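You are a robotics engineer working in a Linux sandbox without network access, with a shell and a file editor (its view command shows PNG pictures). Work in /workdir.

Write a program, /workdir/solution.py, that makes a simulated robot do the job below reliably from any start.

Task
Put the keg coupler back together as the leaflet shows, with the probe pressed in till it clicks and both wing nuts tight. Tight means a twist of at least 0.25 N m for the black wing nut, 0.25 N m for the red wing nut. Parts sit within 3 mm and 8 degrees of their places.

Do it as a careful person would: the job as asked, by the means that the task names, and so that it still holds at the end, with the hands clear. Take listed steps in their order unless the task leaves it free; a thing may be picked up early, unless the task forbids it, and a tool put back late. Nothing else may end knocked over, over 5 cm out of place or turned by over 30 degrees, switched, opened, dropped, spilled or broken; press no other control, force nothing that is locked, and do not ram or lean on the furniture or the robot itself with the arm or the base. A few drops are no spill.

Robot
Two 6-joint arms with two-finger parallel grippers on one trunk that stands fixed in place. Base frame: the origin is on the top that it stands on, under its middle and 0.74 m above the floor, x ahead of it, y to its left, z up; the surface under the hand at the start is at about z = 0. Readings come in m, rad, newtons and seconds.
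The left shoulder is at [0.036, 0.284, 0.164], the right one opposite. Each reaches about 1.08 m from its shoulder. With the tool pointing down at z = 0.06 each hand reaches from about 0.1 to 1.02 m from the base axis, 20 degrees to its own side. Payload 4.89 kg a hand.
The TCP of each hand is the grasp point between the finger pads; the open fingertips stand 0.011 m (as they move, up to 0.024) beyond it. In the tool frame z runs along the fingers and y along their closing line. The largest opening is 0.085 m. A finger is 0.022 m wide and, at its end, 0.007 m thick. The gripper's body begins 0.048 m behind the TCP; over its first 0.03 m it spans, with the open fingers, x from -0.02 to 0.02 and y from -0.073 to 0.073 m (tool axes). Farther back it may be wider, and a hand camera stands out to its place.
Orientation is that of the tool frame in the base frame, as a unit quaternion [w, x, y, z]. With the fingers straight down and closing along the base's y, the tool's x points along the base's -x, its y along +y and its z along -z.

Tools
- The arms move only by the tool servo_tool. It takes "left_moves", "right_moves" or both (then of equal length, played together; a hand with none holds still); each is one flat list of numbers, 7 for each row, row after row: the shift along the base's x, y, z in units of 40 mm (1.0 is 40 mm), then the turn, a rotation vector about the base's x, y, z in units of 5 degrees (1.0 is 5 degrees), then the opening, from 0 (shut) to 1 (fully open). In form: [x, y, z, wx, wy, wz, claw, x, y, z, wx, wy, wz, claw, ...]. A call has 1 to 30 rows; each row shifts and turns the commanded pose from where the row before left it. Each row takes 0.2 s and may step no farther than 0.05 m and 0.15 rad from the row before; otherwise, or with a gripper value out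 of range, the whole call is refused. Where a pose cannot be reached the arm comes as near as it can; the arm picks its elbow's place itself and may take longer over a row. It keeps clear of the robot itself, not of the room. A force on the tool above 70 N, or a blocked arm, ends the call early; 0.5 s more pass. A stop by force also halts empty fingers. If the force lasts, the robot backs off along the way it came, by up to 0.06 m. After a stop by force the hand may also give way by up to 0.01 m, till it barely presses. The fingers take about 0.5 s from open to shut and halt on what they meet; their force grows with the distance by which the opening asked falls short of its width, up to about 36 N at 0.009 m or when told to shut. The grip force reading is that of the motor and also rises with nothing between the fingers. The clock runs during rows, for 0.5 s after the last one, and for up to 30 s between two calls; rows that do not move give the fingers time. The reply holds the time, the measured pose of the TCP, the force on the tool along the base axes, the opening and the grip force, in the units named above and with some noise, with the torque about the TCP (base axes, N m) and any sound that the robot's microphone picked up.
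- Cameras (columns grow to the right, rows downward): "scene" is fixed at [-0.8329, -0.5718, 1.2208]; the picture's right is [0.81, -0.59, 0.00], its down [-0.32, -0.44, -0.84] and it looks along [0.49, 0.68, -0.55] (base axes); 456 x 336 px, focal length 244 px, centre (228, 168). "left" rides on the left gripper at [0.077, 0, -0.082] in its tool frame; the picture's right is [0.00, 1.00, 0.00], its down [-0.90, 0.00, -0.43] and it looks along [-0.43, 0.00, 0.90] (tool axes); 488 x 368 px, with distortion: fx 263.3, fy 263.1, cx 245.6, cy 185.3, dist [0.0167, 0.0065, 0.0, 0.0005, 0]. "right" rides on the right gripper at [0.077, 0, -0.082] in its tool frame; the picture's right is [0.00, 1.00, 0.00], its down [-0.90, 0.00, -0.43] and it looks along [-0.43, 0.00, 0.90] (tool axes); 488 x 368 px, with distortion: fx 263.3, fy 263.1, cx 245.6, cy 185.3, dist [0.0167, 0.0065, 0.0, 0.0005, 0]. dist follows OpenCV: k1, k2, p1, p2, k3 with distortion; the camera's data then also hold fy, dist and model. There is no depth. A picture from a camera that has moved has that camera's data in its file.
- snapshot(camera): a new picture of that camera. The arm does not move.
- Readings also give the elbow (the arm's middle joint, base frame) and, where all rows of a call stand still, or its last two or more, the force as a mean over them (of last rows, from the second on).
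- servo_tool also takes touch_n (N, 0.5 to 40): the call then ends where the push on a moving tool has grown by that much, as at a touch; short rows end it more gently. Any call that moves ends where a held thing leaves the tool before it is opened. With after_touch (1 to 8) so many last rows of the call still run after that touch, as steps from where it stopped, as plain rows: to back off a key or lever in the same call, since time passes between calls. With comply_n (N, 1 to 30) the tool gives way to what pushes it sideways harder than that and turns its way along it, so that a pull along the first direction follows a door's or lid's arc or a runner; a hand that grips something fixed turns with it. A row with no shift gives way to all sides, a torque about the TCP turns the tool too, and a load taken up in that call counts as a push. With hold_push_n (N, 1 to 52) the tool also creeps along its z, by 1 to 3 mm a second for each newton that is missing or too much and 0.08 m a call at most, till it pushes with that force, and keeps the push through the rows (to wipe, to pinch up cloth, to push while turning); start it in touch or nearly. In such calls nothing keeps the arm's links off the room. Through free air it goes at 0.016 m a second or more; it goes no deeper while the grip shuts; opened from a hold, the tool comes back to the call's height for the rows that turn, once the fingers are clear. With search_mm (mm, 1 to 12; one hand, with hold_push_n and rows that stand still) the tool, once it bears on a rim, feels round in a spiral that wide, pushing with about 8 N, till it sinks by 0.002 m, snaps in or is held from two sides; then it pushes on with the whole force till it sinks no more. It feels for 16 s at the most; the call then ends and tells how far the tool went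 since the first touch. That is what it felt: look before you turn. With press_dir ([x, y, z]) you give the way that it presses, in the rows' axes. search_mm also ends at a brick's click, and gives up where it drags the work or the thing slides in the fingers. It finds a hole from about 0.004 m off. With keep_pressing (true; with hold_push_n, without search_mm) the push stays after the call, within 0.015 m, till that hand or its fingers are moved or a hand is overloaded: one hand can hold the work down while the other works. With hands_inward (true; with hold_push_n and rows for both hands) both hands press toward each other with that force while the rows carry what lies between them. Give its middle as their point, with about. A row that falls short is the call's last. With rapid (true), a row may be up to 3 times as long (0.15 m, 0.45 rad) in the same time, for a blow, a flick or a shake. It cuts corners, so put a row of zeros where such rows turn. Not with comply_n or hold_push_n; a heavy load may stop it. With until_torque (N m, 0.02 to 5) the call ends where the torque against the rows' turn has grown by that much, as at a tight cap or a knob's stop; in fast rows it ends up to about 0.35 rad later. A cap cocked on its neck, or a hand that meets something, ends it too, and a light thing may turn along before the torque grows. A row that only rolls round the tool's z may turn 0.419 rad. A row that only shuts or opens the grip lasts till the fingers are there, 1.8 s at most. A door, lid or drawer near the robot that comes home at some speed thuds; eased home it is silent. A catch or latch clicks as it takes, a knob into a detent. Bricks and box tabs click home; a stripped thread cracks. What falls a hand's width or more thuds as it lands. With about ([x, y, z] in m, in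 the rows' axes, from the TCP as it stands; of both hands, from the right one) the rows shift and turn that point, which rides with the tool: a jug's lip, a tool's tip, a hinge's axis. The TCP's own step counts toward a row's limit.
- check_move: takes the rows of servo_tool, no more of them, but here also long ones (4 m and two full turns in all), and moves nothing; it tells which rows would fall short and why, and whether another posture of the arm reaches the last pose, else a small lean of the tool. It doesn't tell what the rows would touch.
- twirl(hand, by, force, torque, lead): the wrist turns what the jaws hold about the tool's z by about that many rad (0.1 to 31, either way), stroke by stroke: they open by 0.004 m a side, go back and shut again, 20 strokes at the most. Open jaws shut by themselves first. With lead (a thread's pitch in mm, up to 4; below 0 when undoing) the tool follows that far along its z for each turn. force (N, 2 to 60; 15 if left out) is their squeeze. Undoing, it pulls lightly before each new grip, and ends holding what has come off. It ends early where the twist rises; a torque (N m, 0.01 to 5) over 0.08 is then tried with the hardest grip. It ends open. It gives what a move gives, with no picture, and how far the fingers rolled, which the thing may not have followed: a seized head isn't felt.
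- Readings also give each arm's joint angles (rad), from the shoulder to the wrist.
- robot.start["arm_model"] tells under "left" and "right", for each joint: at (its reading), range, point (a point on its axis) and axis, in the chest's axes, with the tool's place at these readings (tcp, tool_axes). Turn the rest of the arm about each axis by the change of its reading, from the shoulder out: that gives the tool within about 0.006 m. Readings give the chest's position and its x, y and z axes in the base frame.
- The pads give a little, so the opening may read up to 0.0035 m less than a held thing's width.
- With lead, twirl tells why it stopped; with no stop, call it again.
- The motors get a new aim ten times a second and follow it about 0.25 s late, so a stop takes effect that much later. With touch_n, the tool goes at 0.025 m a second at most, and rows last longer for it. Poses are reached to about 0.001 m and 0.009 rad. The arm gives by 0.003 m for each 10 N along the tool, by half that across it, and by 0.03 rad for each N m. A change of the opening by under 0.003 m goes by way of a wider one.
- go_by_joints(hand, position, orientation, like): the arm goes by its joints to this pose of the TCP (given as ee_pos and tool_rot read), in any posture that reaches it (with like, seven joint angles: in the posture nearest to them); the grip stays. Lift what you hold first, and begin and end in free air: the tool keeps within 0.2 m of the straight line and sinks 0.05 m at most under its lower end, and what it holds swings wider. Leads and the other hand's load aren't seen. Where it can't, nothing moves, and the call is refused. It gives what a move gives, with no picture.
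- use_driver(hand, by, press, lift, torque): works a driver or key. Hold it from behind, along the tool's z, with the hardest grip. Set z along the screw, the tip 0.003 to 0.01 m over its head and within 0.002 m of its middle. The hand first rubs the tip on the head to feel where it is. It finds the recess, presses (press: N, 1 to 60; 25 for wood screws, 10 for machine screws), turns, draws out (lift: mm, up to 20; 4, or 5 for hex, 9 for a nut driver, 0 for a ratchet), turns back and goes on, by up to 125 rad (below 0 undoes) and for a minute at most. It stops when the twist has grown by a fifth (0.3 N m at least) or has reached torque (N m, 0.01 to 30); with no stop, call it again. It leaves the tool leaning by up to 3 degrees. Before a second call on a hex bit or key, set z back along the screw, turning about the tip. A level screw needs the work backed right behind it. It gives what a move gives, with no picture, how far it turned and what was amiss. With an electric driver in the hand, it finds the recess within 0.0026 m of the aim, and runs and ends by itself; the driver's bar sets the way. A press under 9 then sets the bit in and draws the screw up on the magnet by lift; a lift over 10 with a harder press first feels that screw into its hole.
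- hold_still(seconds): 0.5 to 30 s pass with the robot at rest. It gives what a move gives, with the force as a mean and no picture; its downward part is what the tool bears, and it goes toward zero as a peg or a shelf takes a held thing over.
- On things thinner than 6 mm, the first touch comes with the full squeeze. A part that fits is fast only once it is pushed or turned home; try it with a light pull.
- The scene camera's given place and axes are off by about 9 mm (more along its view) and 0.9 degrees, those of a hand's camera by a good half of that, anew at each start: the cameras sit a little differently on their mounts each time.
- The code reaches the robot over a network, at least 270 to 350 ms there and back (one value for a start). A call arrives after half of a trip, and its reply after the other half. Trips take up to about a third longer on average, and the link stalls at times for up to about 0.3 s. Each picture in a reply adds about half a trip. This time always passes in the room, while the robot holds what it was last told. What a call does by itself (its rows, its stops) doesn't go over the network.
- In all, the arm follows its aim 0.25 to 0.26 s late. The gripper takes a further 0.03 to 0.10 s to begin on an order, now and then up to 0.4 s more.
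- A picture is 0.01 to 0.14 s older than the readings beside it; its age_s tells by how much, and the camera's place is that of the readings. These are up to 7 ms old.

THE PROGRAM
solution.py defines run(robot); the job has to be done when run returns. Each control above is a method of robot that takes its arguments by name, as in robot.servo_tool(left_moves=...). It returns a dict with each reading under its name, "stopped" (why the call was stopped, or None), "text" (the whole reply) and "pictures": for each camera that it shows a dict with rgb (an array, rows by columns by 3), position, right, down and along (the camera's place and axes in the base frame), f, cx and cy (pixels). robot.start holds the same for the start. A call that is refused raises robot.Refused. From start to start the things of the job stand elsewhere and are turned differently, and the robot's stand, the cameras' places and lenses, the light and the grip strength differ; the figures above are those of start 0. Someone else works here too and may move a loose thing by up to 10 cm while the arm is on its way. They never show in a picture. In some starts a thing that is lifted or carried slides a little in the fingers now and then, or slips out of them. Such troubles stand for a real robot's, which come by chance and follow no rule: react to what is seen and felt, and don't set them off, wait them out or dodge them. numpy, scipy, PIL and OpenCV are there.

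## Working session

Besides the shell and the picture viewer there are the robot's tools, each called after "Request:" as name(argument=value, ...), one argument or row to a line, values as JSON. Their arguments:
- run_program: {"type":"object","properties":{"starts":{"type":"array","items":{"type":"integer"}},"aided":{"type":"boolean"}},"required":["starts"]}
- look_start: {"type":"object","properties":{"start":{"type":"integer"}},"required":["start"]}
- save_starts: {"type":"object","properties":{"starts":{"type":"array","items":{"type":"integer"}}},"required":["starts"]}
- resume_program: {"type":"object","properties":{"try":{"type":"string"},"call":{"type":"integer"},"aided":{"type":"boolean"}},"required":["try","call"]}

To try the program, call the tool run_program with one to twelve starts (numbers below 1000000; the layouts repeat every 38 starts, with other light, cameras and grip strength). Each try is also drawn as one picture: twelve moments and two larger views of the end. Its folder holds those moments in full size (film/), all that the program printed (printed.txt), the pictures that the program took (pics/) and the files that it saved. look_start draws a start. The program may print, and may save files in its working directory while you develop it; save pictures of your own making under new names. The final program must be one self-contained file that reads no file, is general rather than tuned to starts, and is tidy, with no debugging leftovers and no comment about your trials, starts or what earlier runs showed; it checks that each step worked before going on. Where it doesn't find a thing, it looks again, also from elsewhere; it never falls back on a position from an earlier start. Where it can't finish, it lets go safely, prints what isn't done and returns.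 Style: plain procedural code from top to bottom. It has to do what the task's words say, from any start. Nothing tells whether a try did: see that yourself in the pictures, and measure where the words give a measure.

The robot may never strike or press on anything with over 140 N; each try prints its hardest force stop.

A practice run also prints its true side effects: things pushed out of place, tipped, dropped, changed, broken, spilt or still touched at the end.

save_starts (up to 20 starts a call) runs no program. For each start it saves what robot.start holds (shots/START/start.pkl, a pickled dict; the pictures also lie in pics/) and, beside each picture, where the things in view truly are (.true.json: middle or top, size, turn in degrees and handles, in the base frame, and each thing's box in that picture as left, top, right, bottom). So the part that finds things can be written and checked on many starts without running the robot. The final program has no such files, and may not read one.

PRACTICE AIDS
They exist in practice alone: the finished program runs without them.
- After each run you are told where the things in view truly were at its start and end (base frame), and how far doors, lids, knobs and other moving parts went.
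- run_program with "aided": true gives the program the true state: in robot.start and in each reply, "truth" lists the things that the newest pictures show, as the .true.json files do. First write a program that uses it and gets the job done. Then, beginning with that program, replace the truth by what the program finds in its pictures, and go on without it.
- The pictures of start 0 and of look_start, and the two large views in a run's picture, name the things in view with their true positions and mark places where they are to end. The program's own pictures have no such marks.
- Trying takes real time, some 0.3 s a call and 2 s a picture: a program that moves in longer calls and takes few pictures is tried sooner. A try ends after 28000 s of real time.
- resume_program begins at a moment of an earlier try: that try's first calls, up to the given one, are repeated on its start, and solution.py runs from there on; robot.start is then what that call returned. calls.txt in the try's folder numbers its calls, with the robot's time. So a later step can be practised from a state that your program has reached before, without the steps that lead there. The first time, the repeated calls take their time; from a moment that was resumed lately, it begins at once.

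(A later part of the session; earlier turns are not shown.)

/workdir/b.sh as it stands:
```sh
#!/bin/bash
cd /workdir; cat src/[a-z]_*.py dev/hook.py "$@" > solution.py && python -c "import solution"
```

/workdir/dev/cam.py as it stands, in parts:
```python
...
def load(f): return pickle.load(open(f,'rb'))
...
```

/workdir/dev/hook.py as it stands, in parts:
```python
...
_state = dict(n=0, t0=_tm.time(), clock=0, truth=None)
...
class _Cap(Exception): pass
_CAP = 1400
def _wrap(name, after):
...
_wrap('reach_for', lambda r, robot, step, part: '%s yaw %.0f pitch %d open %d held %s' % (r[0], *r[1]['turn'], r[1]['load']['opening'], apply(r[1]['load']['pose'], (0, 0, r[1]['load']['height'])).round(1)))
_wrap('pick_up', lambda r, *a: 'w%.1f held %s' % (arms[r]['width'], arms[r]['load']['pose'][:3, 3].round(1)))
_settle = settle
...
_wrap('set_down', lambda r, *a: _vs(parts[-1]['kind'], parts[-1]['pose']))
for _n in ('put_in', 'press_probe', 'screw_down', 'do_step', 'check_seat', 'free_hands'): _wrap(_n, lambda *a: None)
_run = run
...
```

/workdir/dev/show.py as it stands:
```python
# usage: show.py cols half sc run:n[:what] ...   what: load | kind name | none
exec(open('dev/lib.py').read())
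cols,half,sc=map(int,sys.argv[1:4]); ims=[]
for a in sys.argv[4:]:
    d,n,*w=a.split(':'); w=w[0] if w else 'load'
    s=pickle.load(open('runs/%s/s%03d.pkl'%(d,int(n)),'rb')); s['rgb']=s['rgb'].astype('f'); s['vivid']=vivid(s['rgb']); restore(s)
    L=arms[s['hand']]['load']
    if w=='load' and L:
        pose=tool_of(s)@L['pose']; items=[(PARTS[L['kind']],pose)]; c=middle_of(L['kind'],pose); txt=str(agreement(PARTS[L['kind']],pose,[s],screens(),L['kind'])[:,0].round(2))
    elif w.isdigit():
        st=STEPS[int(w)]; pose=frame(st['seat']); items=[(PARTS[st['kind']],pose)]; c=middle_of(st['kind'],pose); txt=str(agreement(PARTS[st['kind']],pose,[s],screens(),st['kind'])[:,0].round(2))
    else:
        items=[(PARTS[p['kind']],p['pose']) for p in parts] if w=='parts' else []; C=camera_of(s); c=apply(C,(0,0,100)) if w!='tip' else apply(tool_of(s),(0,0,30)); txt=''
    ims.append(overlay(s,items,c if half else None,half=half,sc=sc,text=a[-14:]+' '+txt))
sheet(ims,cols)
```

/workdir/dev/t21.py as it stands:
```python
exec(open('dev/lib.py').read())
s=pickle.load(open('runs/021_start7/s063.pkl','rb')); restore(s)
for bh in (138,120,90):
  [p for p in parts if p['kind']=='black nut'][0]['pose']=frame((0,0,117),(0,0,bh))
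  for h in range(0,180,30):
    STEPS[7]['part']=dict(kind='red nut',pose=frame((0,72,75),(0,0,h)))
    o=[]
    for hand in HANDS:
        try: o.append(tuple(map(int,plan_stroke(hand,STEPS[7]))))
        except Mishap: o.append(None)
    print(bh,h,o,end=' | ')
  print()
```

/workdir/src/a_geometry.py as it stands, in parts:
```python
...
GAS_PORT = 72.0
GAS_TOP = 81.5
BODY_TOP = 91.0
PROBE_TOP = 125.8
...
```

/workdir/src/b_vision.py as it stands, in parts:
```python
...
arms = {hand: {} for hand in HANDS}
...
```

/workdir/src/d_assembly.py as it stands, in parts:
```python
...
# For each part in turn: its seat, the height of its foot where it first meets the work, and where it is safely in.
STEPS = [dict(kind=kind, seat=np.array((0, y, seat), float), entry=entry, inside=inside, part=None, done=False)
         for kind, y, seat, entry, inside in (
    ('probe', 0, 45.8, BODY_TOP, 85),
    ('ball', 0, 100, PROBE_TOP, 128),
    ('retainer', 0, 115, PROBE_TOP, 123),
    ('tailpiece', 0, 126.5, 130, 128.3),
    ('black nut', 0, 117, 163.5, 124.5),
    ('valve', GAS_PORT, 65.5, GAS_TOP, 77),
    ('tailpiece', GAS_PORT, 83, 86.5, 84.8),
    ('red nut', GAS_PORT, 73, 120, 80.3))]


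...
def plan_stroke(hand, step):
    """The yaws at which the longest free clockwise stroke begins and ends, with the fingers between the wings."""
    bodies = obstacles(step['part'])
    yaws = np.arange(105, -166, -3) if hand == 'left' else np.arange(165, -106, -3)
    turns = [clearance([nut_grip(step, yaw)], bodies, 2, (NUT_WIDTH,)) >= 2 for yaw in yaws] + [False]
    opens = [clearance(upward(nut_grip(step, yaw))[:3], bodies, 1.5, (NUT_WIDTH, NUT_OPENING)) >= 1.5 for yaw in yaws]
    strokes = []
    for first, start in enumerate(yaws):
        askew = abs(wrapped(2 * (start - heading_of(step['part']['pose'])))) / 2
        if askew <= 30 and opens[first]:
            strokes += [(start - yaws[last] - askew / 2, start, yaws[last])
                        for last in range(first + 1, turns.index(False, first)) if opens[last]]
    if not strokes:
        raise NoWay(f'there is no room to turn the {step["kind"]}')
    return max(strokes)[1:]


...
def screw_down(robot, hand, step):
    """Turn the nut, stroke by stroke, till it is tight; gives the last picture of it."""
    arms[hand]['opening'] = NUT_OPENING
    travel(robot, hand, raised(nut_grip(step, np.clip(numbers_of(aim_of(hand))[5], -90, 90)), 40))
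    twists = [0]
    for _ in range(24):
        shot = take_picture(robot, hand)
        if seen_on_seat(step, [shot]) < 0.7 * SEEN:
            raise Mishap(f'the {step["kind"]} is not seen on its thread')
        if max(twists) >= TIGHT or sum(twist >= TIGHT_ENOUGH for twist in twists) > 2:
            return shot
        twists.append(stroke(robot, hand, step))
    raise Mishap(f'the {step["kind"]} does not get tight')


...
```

```bash
cd /workdir && python - <<'EOF'
import re
p='src/d_assembly.py'; s=open(p).read()
s=s.replace("""        if askew <= 30 and opens[first]:
            strokes += [(start - yaws[last] - askew / 2, start, yaws[last])
""","""        if askew <= 41 and opens[first]:
            strokes += [(start - yaws[last] - askew ** 2 / 40, start, yaws[last])
""")
s=s.replace("for _ in range(24):\n        shot = take_picture","for _ in range(30):\n        shot = take_picture")
s=s.replace("""STEPS = [dict(kind=kind, seat=np.array((0, y, seat), float), entry=entry, inside=inside, part=None, done=False)
         for kind, y, seat, entry, inside in (
    ('probe', 0, 45.8, BODY_TOP, 85),
    ('ball', 0, 100, PROBE_TOP, 128),
    ('retainer', 0, 115, PROBE_TOP, 123),
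    ('tailpiece', 0, 126.5, 130, 128.3),
    ('black nut', 0, 117, 163.5, 124.5),
    ('valve', GAS_PORT, 65.5, GAS_TOP, 77),
    ('tailpiece', GAS_PORT, 83, 86.5, 84.8),
    ('red nut', GAS_PORT, 73, 120, 80.3))]
""","""LEAFLET = [('probe', (0, 0, 45.8), BODY_TOP, 85),
           ('ball', (0, 0, 100), PROBE_TOP, 128),
           ('retainer', (0, 0, 115), PROBE_TOP, 123),
           ('tailpiece', (0, 0, 126.5), 130, 128.3),
           ('black nut', (0, 0, 117), 163.5, 124.5),
           ('valve', (0, GAS_PORT, 65.5), GAS_TOP, 77),
           ('tailpiece', (0, GAS_PORT, 83), 86.5, 84.8),
           ('red nut', (0, GAS_PORT, 73), 120, 80.3)]
STEPS = [dict(kind=kind, seat=np.array(seat, float), entry=entry, inside=inside, part=None, done=False)
         for kind, seat, entry, inside in LEAFLET]
""")
open(p,'w').write(s)
p='dev/hook.py'; s=open(p).read()
s=s.replace("_CAP = 1400","_CAP = 1700")
s=s.replace("'w%.1f held %s' % (arms[r]['width'],","'w%.1f g%.0f held %s' % (arms[r]['width'], _state['reply'][r + '_grip_force'],")
open(p,'w').write(s)
EOF
python dev/t21.py; ./b.sh
```

```text
138 0 [(30, 27), (30, 27)] | 138 30 [(51, 27), (51, 27)] | 138 60 [(81, 27), (81, 27)] | 138 90 [(-69, -153), (111, 27)] | 138 120 [(-42, -153), (138, 27)] | 138 150 [(-42, -153), (138, 27)] | 
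120 0 [(30, 27), (30, 27)] | 120 30 [(51, 27), (51, 27)] | 120 60 [(81, 27), (81, 27)] | 120 90 [(-69, -153), (111, 27)] | 120 120 [(-42, -153), (138, 27)] | 120 150 [(-42, -153), (138, 27)] | 
90 0 [(-27, -153), (153, 27)] | 90 30 [(51, 27), (51, 27)] | 90 60 [(81, 27), (81, 27)] | 90 90 [(-69, -153), (111, 27)] | 90 120 [(-39, -153), (141, 27)] | 90 150 [(-27, -153), (153, 27)] | 
```

```bash
cd /workdir && python - <<'EOF'
p='src/d_assembly.py'; s=open(p).read()
s=s.replace("[(start - yaws[last] - askew ** 2 / 40, start, yaws[last])","[((start - yaws[last]) * (1 - (askew / 70) ** 2), start, yaws[last])")
open(p,'w').write(s)
EOF
python dev/t21.py; ./b.sh
```

```text
138 0 [(39, 27), (39, 27)] | 138 30 [(69, 27), (69, 27)] | 138 60 [(90, 27), (90, 27)] | 138 90 [(-66, -153), (114, 27)] | 138 120 [(-42, -153), (138, 27)] | 138 150 [(-42, -153), (138, 27)] | 
120 0 [(39, 27), (39, 27)] | 120 30 [(69, 27), (69, 27)] | 120 60 [(90, 27), (90, 27)] | 120 90 [(-66, -153), (114, 27)] | 120 120 [(-42, -153), (138, 27)] | 120 150 [(-42, -153), (138, 27)] | 
90 0 [(-27, -153), (153, 27)] | 90 30 [(69, 27), (69, 27)] | 90 60 [(90, 27), (90, 27)] | 90 90 [(-66, -153), (114, 27)] | 90 120 [(-39, -153), (141, 27)] | 90 150 [(-27, -153), (153, 27)] | 
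```

Request:
run_program(
  starts=[0,1,2,3,4,5,6,7],
  aided=true,
)

```text
start 0: the program ran to its end; ended at 300 s after 167 calls; force stops 0; side effects: none; picture: runs/022_start0/film.png
truly, at the start (base frame, m): ball retainer middle [0.381, 0.077, 0.008], turned 91.0 degrees; black wing nut middle [0.443, -0.158, 0.012], turned 160.0 degrees; leaflet middle [0.583, 0.161, 0.133], turned -95.0 degrees
truly, at the end (base frame, m): ball retainer middle [0.315, 0.041, 0.123], turned 115.0 degrees; brass tailpiece middle [0.268, 0.015, 0.023], turned 31.0 degrees; brass tailpiece middle [0.355, 0.24, 0.018], turned -172.0 degrees; coupler probe middle [0.315, 0.04, 0.086], turned 89.0 degrees; black wing nut middle [0.443, -0.158, 0.012], turned 160.0 degrees; red wing nut middle [0.19, 0.141, 0.012], turned -30.0 degrees; leaflet middle [0.583, 0.161, 0.133], turned -95.0 degrees
CRASH ^^^^^^^^^^^^^^^^^^^^
  File "solution.py", line 1511, in g
    m = after(r, *a, **k)
TypeError: <lambda>() got an unexpected keyword argument 'shots'

start 1: the program ran to its end; ended at 281 s after 160 calls; force stops 0; side effects: none; picture: runs/022_start1/film.png
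truly, at the start (base frame, m): ball retainer middle [0.412, -0.303, 0.008], turned 118.0 degrees; brass tailpiece middle [0.387, -0.387, 0.018], turned -180.0 degrees; gas check valve middle [0.39, 0.159, 0.011], turned -170.0 degrees; coupler probe middle [0.12, -0.077, 0.04], turned 117.0 degrees; leaflet middle [0.617, -0.046, 0.133], turned -91.0 degrees
truly, at the end (base frame, m): check ball middle [0.316, -0.01, 0.106], turned -108.0 degrees; ball retainer middle [0.315, -0.01, 0.123], turned 116.0 degrees; gas check valve middle [0.39, 0.159, 0.011], turned -170.0 degrees; brass tailpiece middle [0.235, 0.156, 0.018], turned 33.0 degrees; coupler probe middle [0.315, -0.01, 0.086], turned 93.0 degrees; black wing nut middle [0.195, 0.039, 0.012], turned -16.0 degrees; red wing nut middle [0.094, -0.148, 0.012], turned 106.0 degrees; leaflet middle [0.617, -0.046, 0.133], turned -91.0 degrees
CRASH ^^^^^^^^^^^^^^^^^^^^
  File "solution.py", line 1511, in g
    m = after(r, *a, **k)
TypeError: <lambda>() got an unexpected keyword argument 'shots'

start 2: the program ran to its end; ended at 1714 s after 886 calls; force stops 0; side effects: pressed on bar chair with the arm or base; picture: runs/022_start2/film.png
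truly, at the start (base frame, m): brass tailpiece middle [0.379, -0.41, 0.018], turned -21.0 degrees; coupler probe middle [0.354, -0.237, 0.04], turned 28.0 degrees; red wing nut middle [0.433, -0.045, 0.012], turned -167.0 degrees; leaflet middle [0.603, -0.074, 0.133], turned -87.0 degrees
truly, at the end (base frame, m): check ball middle [0.263, -0.257, 0.006], turned 140.0 degrees; gas check valve middle [0.122, -0.076, 0.011], turned -98.0 degrees; brass tailpiece middle [0.207, 0.182, 0.018], turned -50.0 degrees; black wing nut middle [0.194, -0.018, 0.012], turned -50.0 degrees
the probe does not go home
the right hand fell short
the probe is not on its seat
the left hand stopped: stopped in row 8 (left hand): the arm was blocked; the commanded pose is now the measured one
the left hand stopped: stopped in row 8 (left hand): the arm was blocked; the commanded pose is now the measured one
the left hand stopped: stopped in row 9 (left hand): the arm was blocked (upper arm on something outside); the commanded pose is now the measured one
CAP

start 3: the program ran to its end; ended at 1031 s after 903 calls; force stops 0; side effects: none; picture: runs/022_start3/film.png
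truly, at the start (base frame, m): red wing nut middle [0.402, 0.052, 0.012], turned -45.0 degrees; leaflet middle [0.582, -0.043, 0.133], turned -97.0 degrees; spirit level middle [0.85, 0.0, 0.046], turned 90.0 degrees
truly, at the end (base frame, m): brass tailpiece middle [0.278, -0.171, 0.018], turned -14.0 degrees; brass tailpiece middle [0.183, 0.21, 0.018], turned -99.0 degrees; red wing nut middle [0.402, 0.052, 0.012], turned -45.0 degrees
the right hand fell short
the retainer is nowhere to be seen

start 4: the program ran to its end; ended at 1450 s after 840 calls; force stops 0; side effects: none; picture: runs/022_start4/film.png
truly, at the start (base frame, m): leaflet middle [0.526, 0.052, 0.133], turned -93.0 degrees; spirit level middle [0.8, 0.1, 0.046], turned 90.0 degrees
truly, at the end (base frame, m): brass tailpiece middle [0.307, -0.312, 0.018], turned 174.0 degrees; gas check valve middle [0.076, 0.196, 0.011], turned 34.0 degrees; brass tailpiece middle [0.22, 0.06, 0.023], turned -63.0 degrees
the probe does not go home
the probe does not go home
the probe is not on its seat
the probe is nowhere to be seen

start 5: the program ran to its end; ended at 329 s after 206 calls; force stops 0; side effects: none; picture: runs/022_start5/film.png
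truly, at the start (base frame, m): coupler probe middle [0.413, -0.255, 0.04], turned -101.0 degrees; red wing nut middle [0.406, 0.012, 0.012], turned 146.0 degrees; leaflet middle [0.592, 0.02, 0.133], turned -98.0 degrees; spirit level middle [0.85, 0.0, 0.046], turned 90.0 degrees
truly, at the end (base frame, m): ball retainer middle [0.314, -0.009, 0.123], turned 112.0 degrees; gas check valve middle [0.338, 0.059, 0.016], turned -44.0 degrees; brass tailpiece middle [0.311, 0.124, 0.018], turned -106.0 degrees; coupler probe middle [0.315, -0.01, 0.086], turned -91.0 degrees; black wing nut middle [0.173, -0.033, 0.012], turned -125.0 degrees; red wing nut middle [0.406, 0.012, 0.012], turned 146.0 degrees; leaflet middle [0.592, 0.02, 0.133], turned -98.0 degrees
CRASH ^^^^^^^^^^^^^^^^^^^^
  File "solution.py", line 1511, in g
    m = after(r, *a, **k)
TypeError: <lambda>() got an unexpected keyword argument 'shots'

start 6: the program ran to its end; ended at 366 s after 236 calls; force stops 0; side effects: none; picture: runs/022_start6/film.png
truly, at the start (base frame, m): black wing nut middle [0.176, 0.039, 0.012], turned 135.0 degrees; red wing nut middle [0.108, -0.059, 0.012], turned -180.0 degrees; leaflet middle [0.508, 0.134, 0.133], turned -97.0 degrees; spirit level middle [0.8, 0.05, 0.046], turned 90.0 degrees
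truly, at the end (base frame, m): check ball middle [0.265, 0.041, 0.106], turned -144.0 degrees; ball retainer middle [0.265, 0.04, 0.123], turned 111.0 degrees; brass tailpiece middle [0.172, -0.132, 0.018], turned 51.0 degrees; gas check valve middle [0.116, 0.17, 0.011], turned -156.0 degrees; coupler probe middle [0.265, 0.04, 0.086], turned 90.0 degrees; black wing nut middle [0.176, 0.039, 0.012], turned 135.0 degrees; red wing nut middle [0.108, -0.059, 0.012], turned -180.0 degrees; leaflet middle [0.508, 0.134, 0.133], turned -97.0 degrees
the retainer cannot be put in as it is held
CRASH ^^^^^^^^^^^^^^^^^^^^
  File "solution.py", line 1511, in g
    m = after(r, *a, **k)
TypeError: <lambda>() got an unexpected keyword argument 'shots'

start 7: the program ran to its end; ended at 304 s after 162 calls; force stops 0; side effects: none; picture: runs/022_start7/film.png
truly, at the start (base frame, m): brass tailpiece middle [0.398, 0.004, 0.018], turned -20.0 degrees; black wing nut middle [0.402, 0.129, 0.012], turned -160.0 degrees; leaflet middle [0.572, 0.07, 0.133], turned -94.0 degrees
truly, at the end (base frame, m): ball retainer middle [0.315, 0.04, 0.123], turned 158.0 degrees; brass tailpiece middle [0.398, 0.004, 0.018], turned -20.0 degrees; gas check valve middle [0.141, 0.046, 0.011], turned 99.0 degrees; brass tailpiece middle [0.386, 0.231, 0.018], turned 92.0 degrees; coupler probe middle [0.315, 0.04, 0.086], turned 88.0 degrees; black wing nut middle [0.402, 0.129, 0.012], turned -160.0 degrees; red wing nut middle [0.223, -0.081, 0.012], turned 40.0 degrees; leaflet middle [0.572, 0.07, 0.133], turned -94.0 degrees
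CRASH ^^^^^^^^^^^^^^^^^^^^
  File "solution.py", line 1511, in g
    m = after(r, *a, **k)
TypeError: <lambda>() got an unexpected keyword argument 'shots'
```

```bash
cd /workdir && sed -i "s/_wrap(_n, lambda \*a: None)/_wrap(_n, lambda *a, **k: None)/" dev/hook.py; for s in 2 3 4; do echo == $s; cut -c1-230 runs/022_start$s/log.txt | head -50; done
```

```text
== 2
 101 get_bearings [315.11 -59.71] real 127
 148 locate probe s15 0.65 mid [  39.4 -176.6   40. ] T0 Y28 err [0.5 0.6 0. ] true T0 Y28 known 8 real 241
 158 reach_for right yaw -30 pitch 0 open 36 held [ 0.   0.  14.1]
 171 pick_up w24.3 g41 held [-0.   0.  83.1]
 178 regard_load s17 0.55 held [-0.7  0.1 84.7] yaw 31 mid [  1.    0.2 151.6] T0 Y93 err [ 1.1  0.5 -1.4] true T0 Y96
 183 servo [3]  asked foot [ 0.  -0.5 88.7] F[ 0.  0. -2.] w24.0 []
 188 servo [6, 4, [0, 0, -1]] it sank and bears again, or is held from two sides foot [-0.2 -0.4 65.5] F[1. 0. 1.] w24.0 []
 190 servo [20] None foot [ 0.9  1.1 51.6] F[-1.  0.  7.] w24.0 []
 196 seen_on_seat s18 0.68 foot 51.2 mid [ 0.3 -0.  91.2] T1 Y95 err [ 0.4  0.3 -1.8] true T0 Y95
 204 servo [28]  asked tcp [  0.4   0.5 156.6] F[-0. -1.  2.] w10.5 []
 206 MISHAP in press_probe : the probe does not go home s18
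 222 seen_on_seat s20 0.46 foot 49.1 mid [ 0.1 -0.  89.1] T1 Y92 err [ 0.2  0.3 -3.9] true T0 Y94
 229 MISHAP in press_probe : the right hand fell short s20
 247 seen_on_seat s22 0.18 foot 42.7 mid [-0.1  0.  82.6] T1 Y94 err [-141.    69.3   69.6] true T86 Y80
 247 MISHAP in check_seat : the probe is not on its seat s22
 642 servo [] the arm was blocked tcp [-257.5  325.9  212.6] F[-0.  0. -0.] w85.3 []
 642 MISHAP in locate : the left hand stopped: stopped in row 8 (left hand): the arm was blocked; the commanded pose is now the measured one s51
1057 servo [] the arm was blocked tcp [-257.4  325.2  212.6] F[0. 1. 0.] w85.3 []
1057 MISHAP in locate : the left hand stopped: stopped in row 8 (left hand): the arm was blocked; the commanded pose is now the measured one s81
1477 servo [] the arm was blocked (upper arm on something outside) tcp [-269.   321.9  212. ] F[-0. -1. -1.] w85.3 []
1477 MISHAP in locate : the left hand stopped: stopped in row 9 (left hand): the arm was blocked (upper arm on something outside); the commanded pose is now the measured one s111
1714 END real 2245 0
== 3
 101 get_bearings [315.22  -9.85] real 126
 130 locate probe s15 0.68 mid [-191.7 -147.    40. ] T0 Y72 err [ 0.6 -0.1  0. ] true T0 Y-110 known 8 real 177
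 135 reach_for right yaw -15 pitch 0 open 36 held [-0.  -0.  14.1]
 148 pick_up w24.5 g38 held [ 0.6  0.  82.6]
 156 regard_load s17 0.51 held [ 0.1 -0.2 83.2] yaw 5 mid [  0.6   1.  151.8] T0 Y91 err [ 0.8  0.1 -0.2] true T1 Y-90
 162 servo [3] None foot [ 0.2  0.4 83.3] F[ 1.  0. -2.] w24.5 []
 165 servo [20] None foot [ 0.3  0.  51. ] F[-0. -1.  8.] w24.5 []
 171 seen_on_seat s18 0.67 foot 51.6 mid [-0.1 -0.2 91.6] T1 Y89 err [ 0.2 -0.  -0.4] true T0 Y-91
 180 servo [28]  asked tcp [  0.5   0.4 150.4] F[ 1. -0.  3.] w9.4 ['heard: snap']
 198 locate ball s21 0.66 mid [ 66.9 -88.    5.9] T0 Y0 err [ 0.2  0.2 -0.1] true T0 Y161 known 8 real 266
 204 reach_for right yaw 0 pitch 0 open 24 held [ 0.   0.  20.5]
 217 pick_up w11.9 g39 held [ 0.3  0.  26.9]
 222 regard_load s23 0.40 held [-0.3  0.1 26.7] yaw 0 mid [  1.2   0.6 154.6] T0 Y1 err [ 1.4 -0.3 -1.4] true T1 Y162
 227 servo [3]  asked foot [  0.1  -0.2 123.7] F[-0.  0.  1.] w11.9 []
 251 locate retainer s27 0.75 mid [ -68.3 -289.     7.5] T0 Y0 err [ 0.2  0.1 -0.5] true T0 Y161 known 8 real 326
 271 reach_for right yaw 0 pitch 15 open 33 held [-0.   0.  19.8]
 285 pick_up w19.7 g37 held [-3.8 -0.  32.2]
 292 regard_load s29 0.61 held [-3.8  0.2 31.6] yaw -0 mid [ -0.4  -0.3 156.4] T1 Y-0 err [-0.2 -0.2  0.4] true T0 Y160
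 296 servo [3]  asked foot [  0.1  -0.  123.9] F[ 0.  0. -1.] w19.7 []
 314 servo [6, 4, [0, 0, -1]] None foot [ -1.1  -0.5 119.8] F[10.  8.  5.] w19.7 [] TEXT clock: 314.4/left_ee_pos: [0.2997, 0.4407, 0.3299]/left_tool_rot: [-0.001, 0.002, 1.0, -0.001]/left_wrist_force: [-0.1, -0.1, 0.6]/left_mean 
 320 MISHAP in put_in : the right hand fell short s29
 988 MISHAP in locate : the retainer is nowhere to be seen s97
1031 END real 1188 2
== 4
 106 get_bearings [265.12  90.21] real 137
 148 locate probe s15 0.65 mid [108.5  74.4  40. ] T0 Y98 err [ 0.6 -0.3  0. ] true T0 Y-82 known 8 real 249
 154 reach_for left yaw 0 pitch 0 open 36 held [ 0.  -0.  14.1]
 167 pick_up w24.4 g34 held [ 0.5 -0.  82.4]
 174 regard_load s17 0.61 held [ 0.2  0.2 84. ] yaw -8 mid [  0.3   0.6 151.1] T1 Y91 err [ 1.4 -0.2 -1.9] true T1 Y-90
 179 servo [3]  asked foot [-0.6  0.6 88.8] F[-0.  0. -1.] w24.0 []
 184 servo [6, 4, [0, 0, -1]] it sank and bears again, or is held from two sides foot [ 0.4 -0.1 64.9] F[0. 0. 0.] w24.0 []
 186 servo [20] None foot [ 1.5 -0.5 51.7] F[ 2. -0.  8.] w23.4 []
 192 seen_on_seat s18 0.68 foot 53.7 mid [ 0.2 -0.1 93.7] T1 Y98 err [ 0.3  0.1 -0.3] true T1 Y-81
 201 servo [28]  asked tcp [  0.5   0.2 157.7] F[ 1. -1.  2.] w10.1 []
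 203 MISHAP in press_probe : the probe does not go home s18
 219 seen_on_seat s20 0.43 foot 49.3 mid [-0.1 -0.2 89.3] T0 Y96 err [ 0.1  0.  -3.7] true T0 Y-82
 231 MISHAP in press_probe : the probe does not go home s20
 247 seen_on_seat s22 0.31 foot 45.1 mid [-0.2  0.  85.1] T2 Y91 err [  1.    0.3 -28.9] true T2 Y-44
 247 MISHAP in check_seat : the probe is not on its seat s22
1402 MISHAP in locate : the probe is nowhere to be seen s90
1450 END real 1928 0
```

View /workdir/runs/022_start2/film.png

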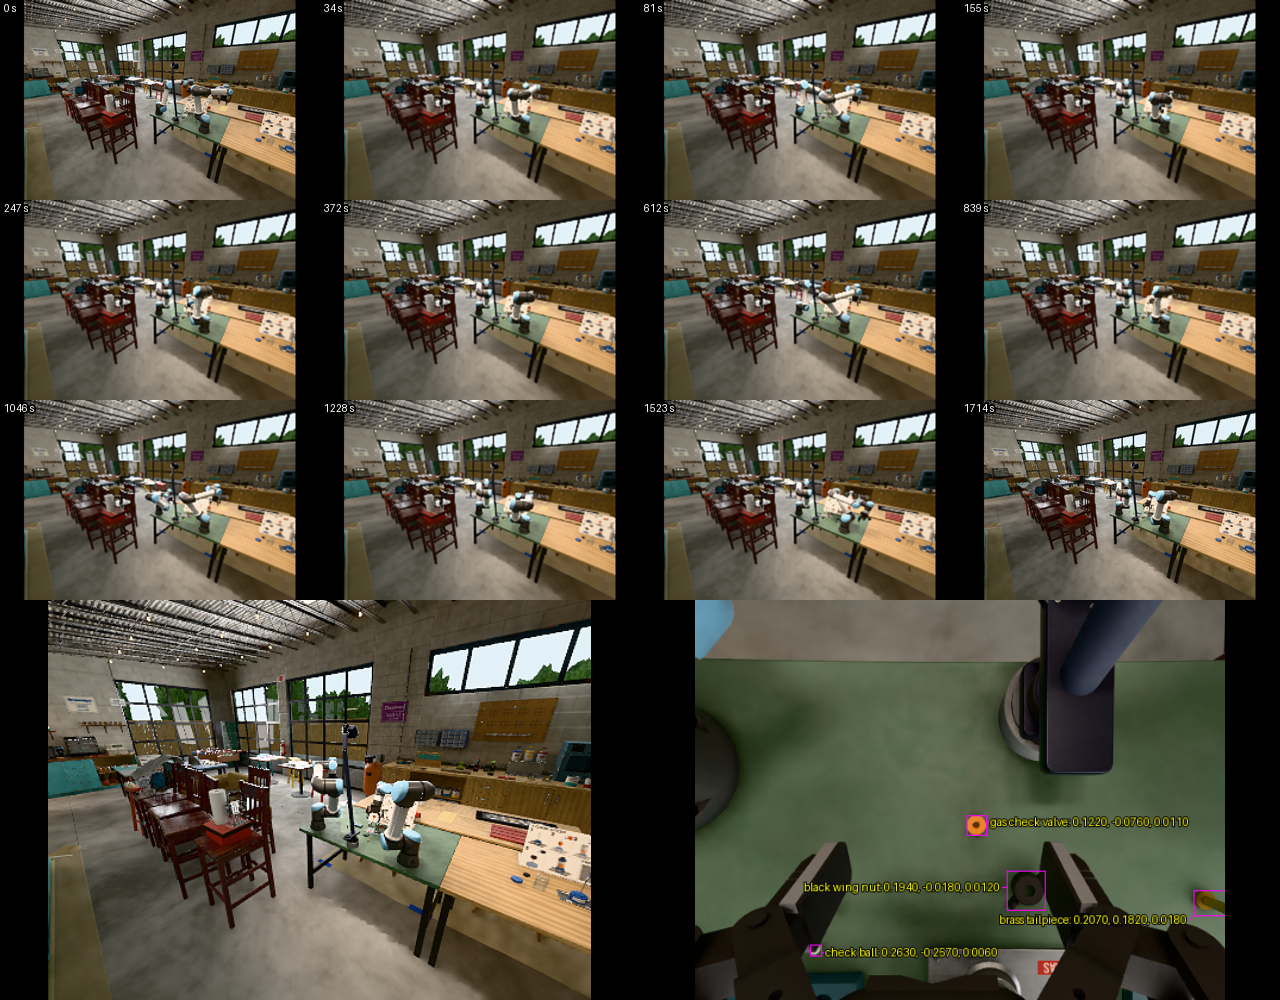

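```bash
cd /workdir && python dev/show.py 4 55 3 022_start2:17 022_start2:18:none 022_start2:19:0 022_start2:20:0 022_start4:17 022_start4:18:0 022_start4:19:none 022_start4:20:none 022_start4:21:none 022_start4:22:none 022_start3:18:0 022_start3:19:none; grep -n "" runs/022_start4/calls.txt | sed -n 95,135p | awk '{printf "%s %s %s | ", $1,$2,$4}'
```

```text
95:95 195.5 servo_tool | 96:96 197.6 servo_tool | 97:97 200.8 servo_tool | 98:98 202.9 servo_tool | 99:99 204.5 servo_tool | 100:100 206.9 servo_tool | 101:101 207.7 check_move | 102:102 210.9 servo_tool | 103:103 212.2 hold_still | 104:104 212.6 snapshot | 105:105 213.6 check_move | 106:106 217.2 servo_tool | 107:107 218.6 hold_still | 108:108 219.0 snapshot | 109:109 219.8 check_move | 110:110 222.6 servo_tool | 111:111 224.6 servo_tool | 112:112 228.5 servo_tool | 113:113 230.7 servo_tool | 114:114 232.6 servo_tool | 115:115 234.9 servo_tool | 116:116 235.8 check_move | 117:117 239.1 servo_tool | 118:118 240.4 hold_still | 119:119 240.8 snapshot | 120:120 241.7 check_move | 121:121 245.3 servo_tool | 122:122 246.6 hold_still | 123:123 247.1 snapshot | 124:124 250.3 servo_tool | 125:125 252.6 servo_tool | 126:126 253.3 check_move | 127:127 256.8 servo_tool | 128:128 258.2 hold_still | 129:129 258.6 snapshot | 130:130 259.4 check_move | 131:131 262.9 servo_tool | 132:132 264.3 hold_still | 133:133 264.6 snapshot | 134:134 278.4 check_move | 135:135 282.0 servo_tool | 
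```

View /workdir/v/a.png

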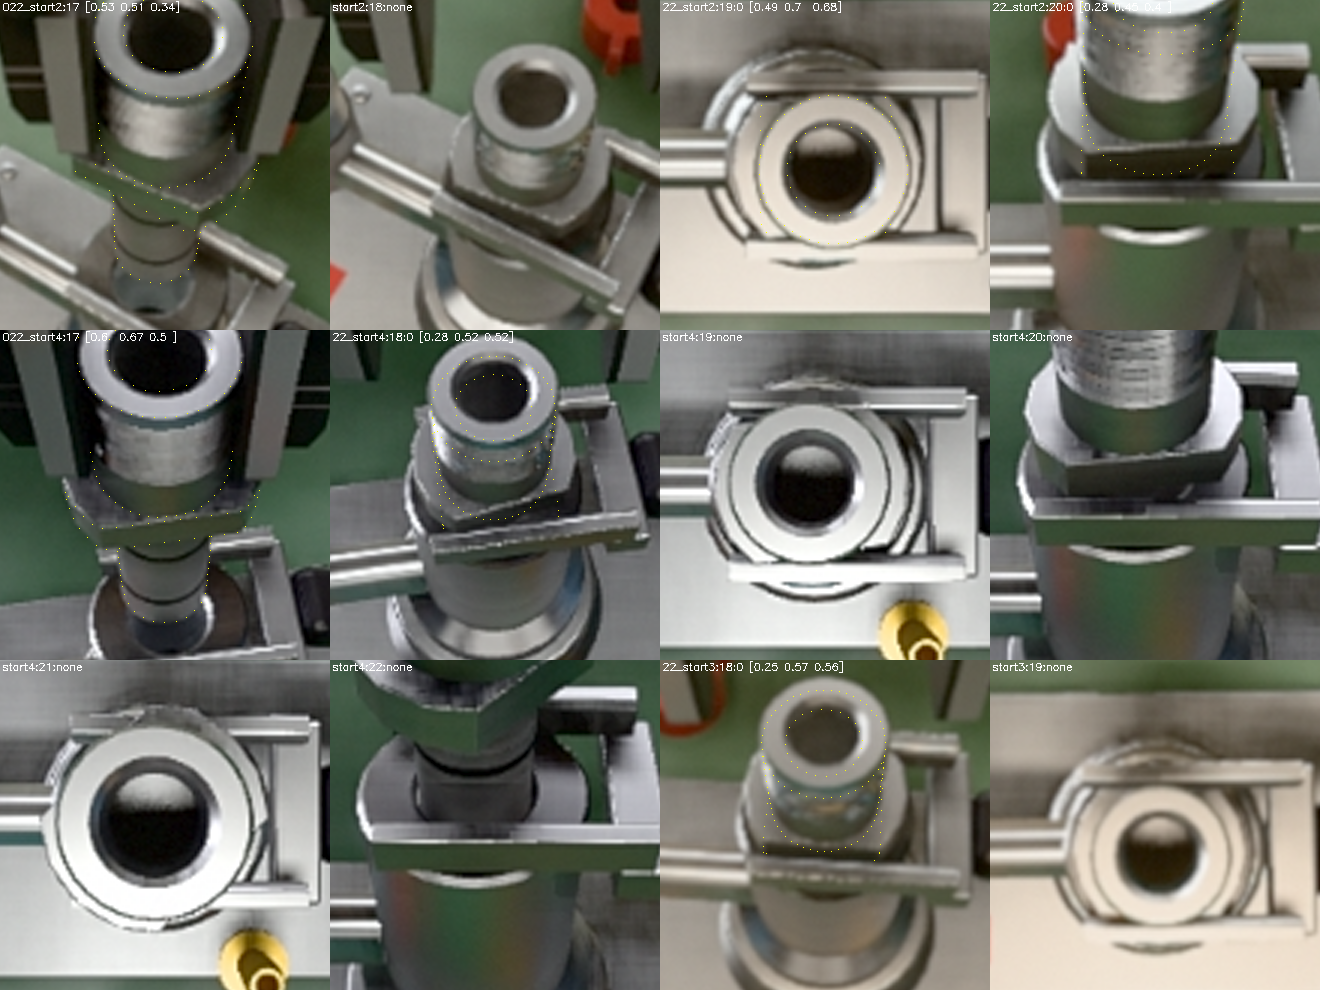

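```bash
cd /workdir && ls shots | head -3; python - <<'EOF'
import pickle,glob
s=pickle.load(open(sorted(glob.glob('shots/*/start.pkl'))[0],'rb'))
import numpy as np
for h in ('left','right'):
    m=s['arm_model'][h]
    print(h,m)
print([k for k in s])
EOF
python dev/show.py 4 55 3 022_start3:28:none 022_start3:29 022_start3:30:none 022_start3:31:none; python - <<'EOF'
exec(open('/workdir/dev/lib.py').read())
for n in (29,30,31,32,33,40,97):
    s=pickle.load(open('runs/022_start3/s%03d.pkl'%n,'rb')); print(n,[(t['centre'],t['tilt']) for t in s['truth'] if 'retainer' in t['name']], s['reading'][:3,3].round())
EOF
```

```text
0
1
10
left {'at': [0.17558, 0.00838, 0.0, 1.63084, 1.63886, 1.5708, 0.17558], 'range': [[-2.96706, 2.96706], [-1.65806, 1.95477], [0.0, 0.0], [0.03491, 2.86234], [-1.15192, 4.76475], [-2.96706, 2.96706], [-3.05433, 3.05433]], 'point': [[0.06, 0.42, 0.0], [0.0359, 0.2841, 0.0], [0.0359, 0.2841, 0.0], [0.0623, 0.4125, 0.425], [0.4473, 0.3442, 0.3983], [0.4252, 0.2191, 0.3983], [0.5236, 0.2017, 0.2982]], 'axis': [[0.0, 0.0, -1.0], [0.1746, 0.9846, 0.0], [0.0, 0.0, 0.0], [0.1746, 0.9846, 0.0], [-0.1746, -0.9846, 0.0], [0.9846, -0.1746, -0.0002], [0.0002, 0.0001, 1.0]], 'slides': [False, False, False, False, False, False, False], 'tcp': [0.5236, 0.2017, 0.1562], 'tool_axes': [[-1.0, 0.0, 0.0002], [0.0, 1.0, -0.0001], [-0.0002, -0.0001, -1.0]]}
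right {'at': [0.22899, 0.06126, 0.0, 1.50343, 1.56451, 1.57062, 0.22899], 'range': [[-2.96706, 2.96706], [-1.65806, 1.95477], [0.0, 0.0], [0.03491, 2.86234], [-1.15192, 4.76475], [-2.96706, 2.96706], [-3.05433, 3.05433]], 'point': [[0.06, -0.42, 0.0], [0.0287, -0.2856, 0.0], [0.0287, -0.2856, 0.0], [0.0838, -0.4073, 0.4242], [0.4655, -0.3183, 0.4266], [0.4367, -0.1946, 0.4266], [0.5341, -0.1719, 0.3266]], 'axis': [[0.0, 0.0, 1.0], [-0.227, 0.9739, 0.0], [0.0, 0.0, 0.0], [-0.227, 0.9739, 0.0], [0.227, -0.9739, 0.0], [-0.9739, -0.227, 0.0001], [-0.0002, 0.0001, -1.0]], 'slides': [False, False, False, False, False, False, False], 'tcp': [0.5341, -0.1719, 0.1846], 'tool_axes': [[-1.0, 0.0, 0.0002], [0.0, 1.0, 0.0001], [-0.0002, 0.0001, -1.0]]}
['stopped', 'text', 'clock', 'left_ee_pos', 'left_tool_rot', 'left_wrist_force', 'left_ft_torque', 'left_width', 'left_grip_force', 'left_joint angles', 'left_elbow', 'right_ee_pos', 'right_tool_rot', 'right_wrist_force', 'right_ft_torque', 'right_width', 'right_grip_force', 'right_joint angles', 'right_elbow', 'chest position', 'chest axes', 'pictures', 'arm_model']
29 [([0.315, -0.01, 0.156], 0)] [319. -10. 180.]
30 [([0.314, -0.01, 0.123], 1)] [357. -16. 210.]
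31 [([0.314, -0.01, 0.123], 1)] [224. -15. 168.]
32 [([0.314, -0.01, 0.123], 1)] [ 423. -101.  212.]
33 [([0.314, -0.01, 0.123], 1)] [ 303. -150.  168.]
40 [([0.314, -0.01, 0.123], 1)] [ 124. -101.  213.]
97 [] [223. 598. 169.]
```

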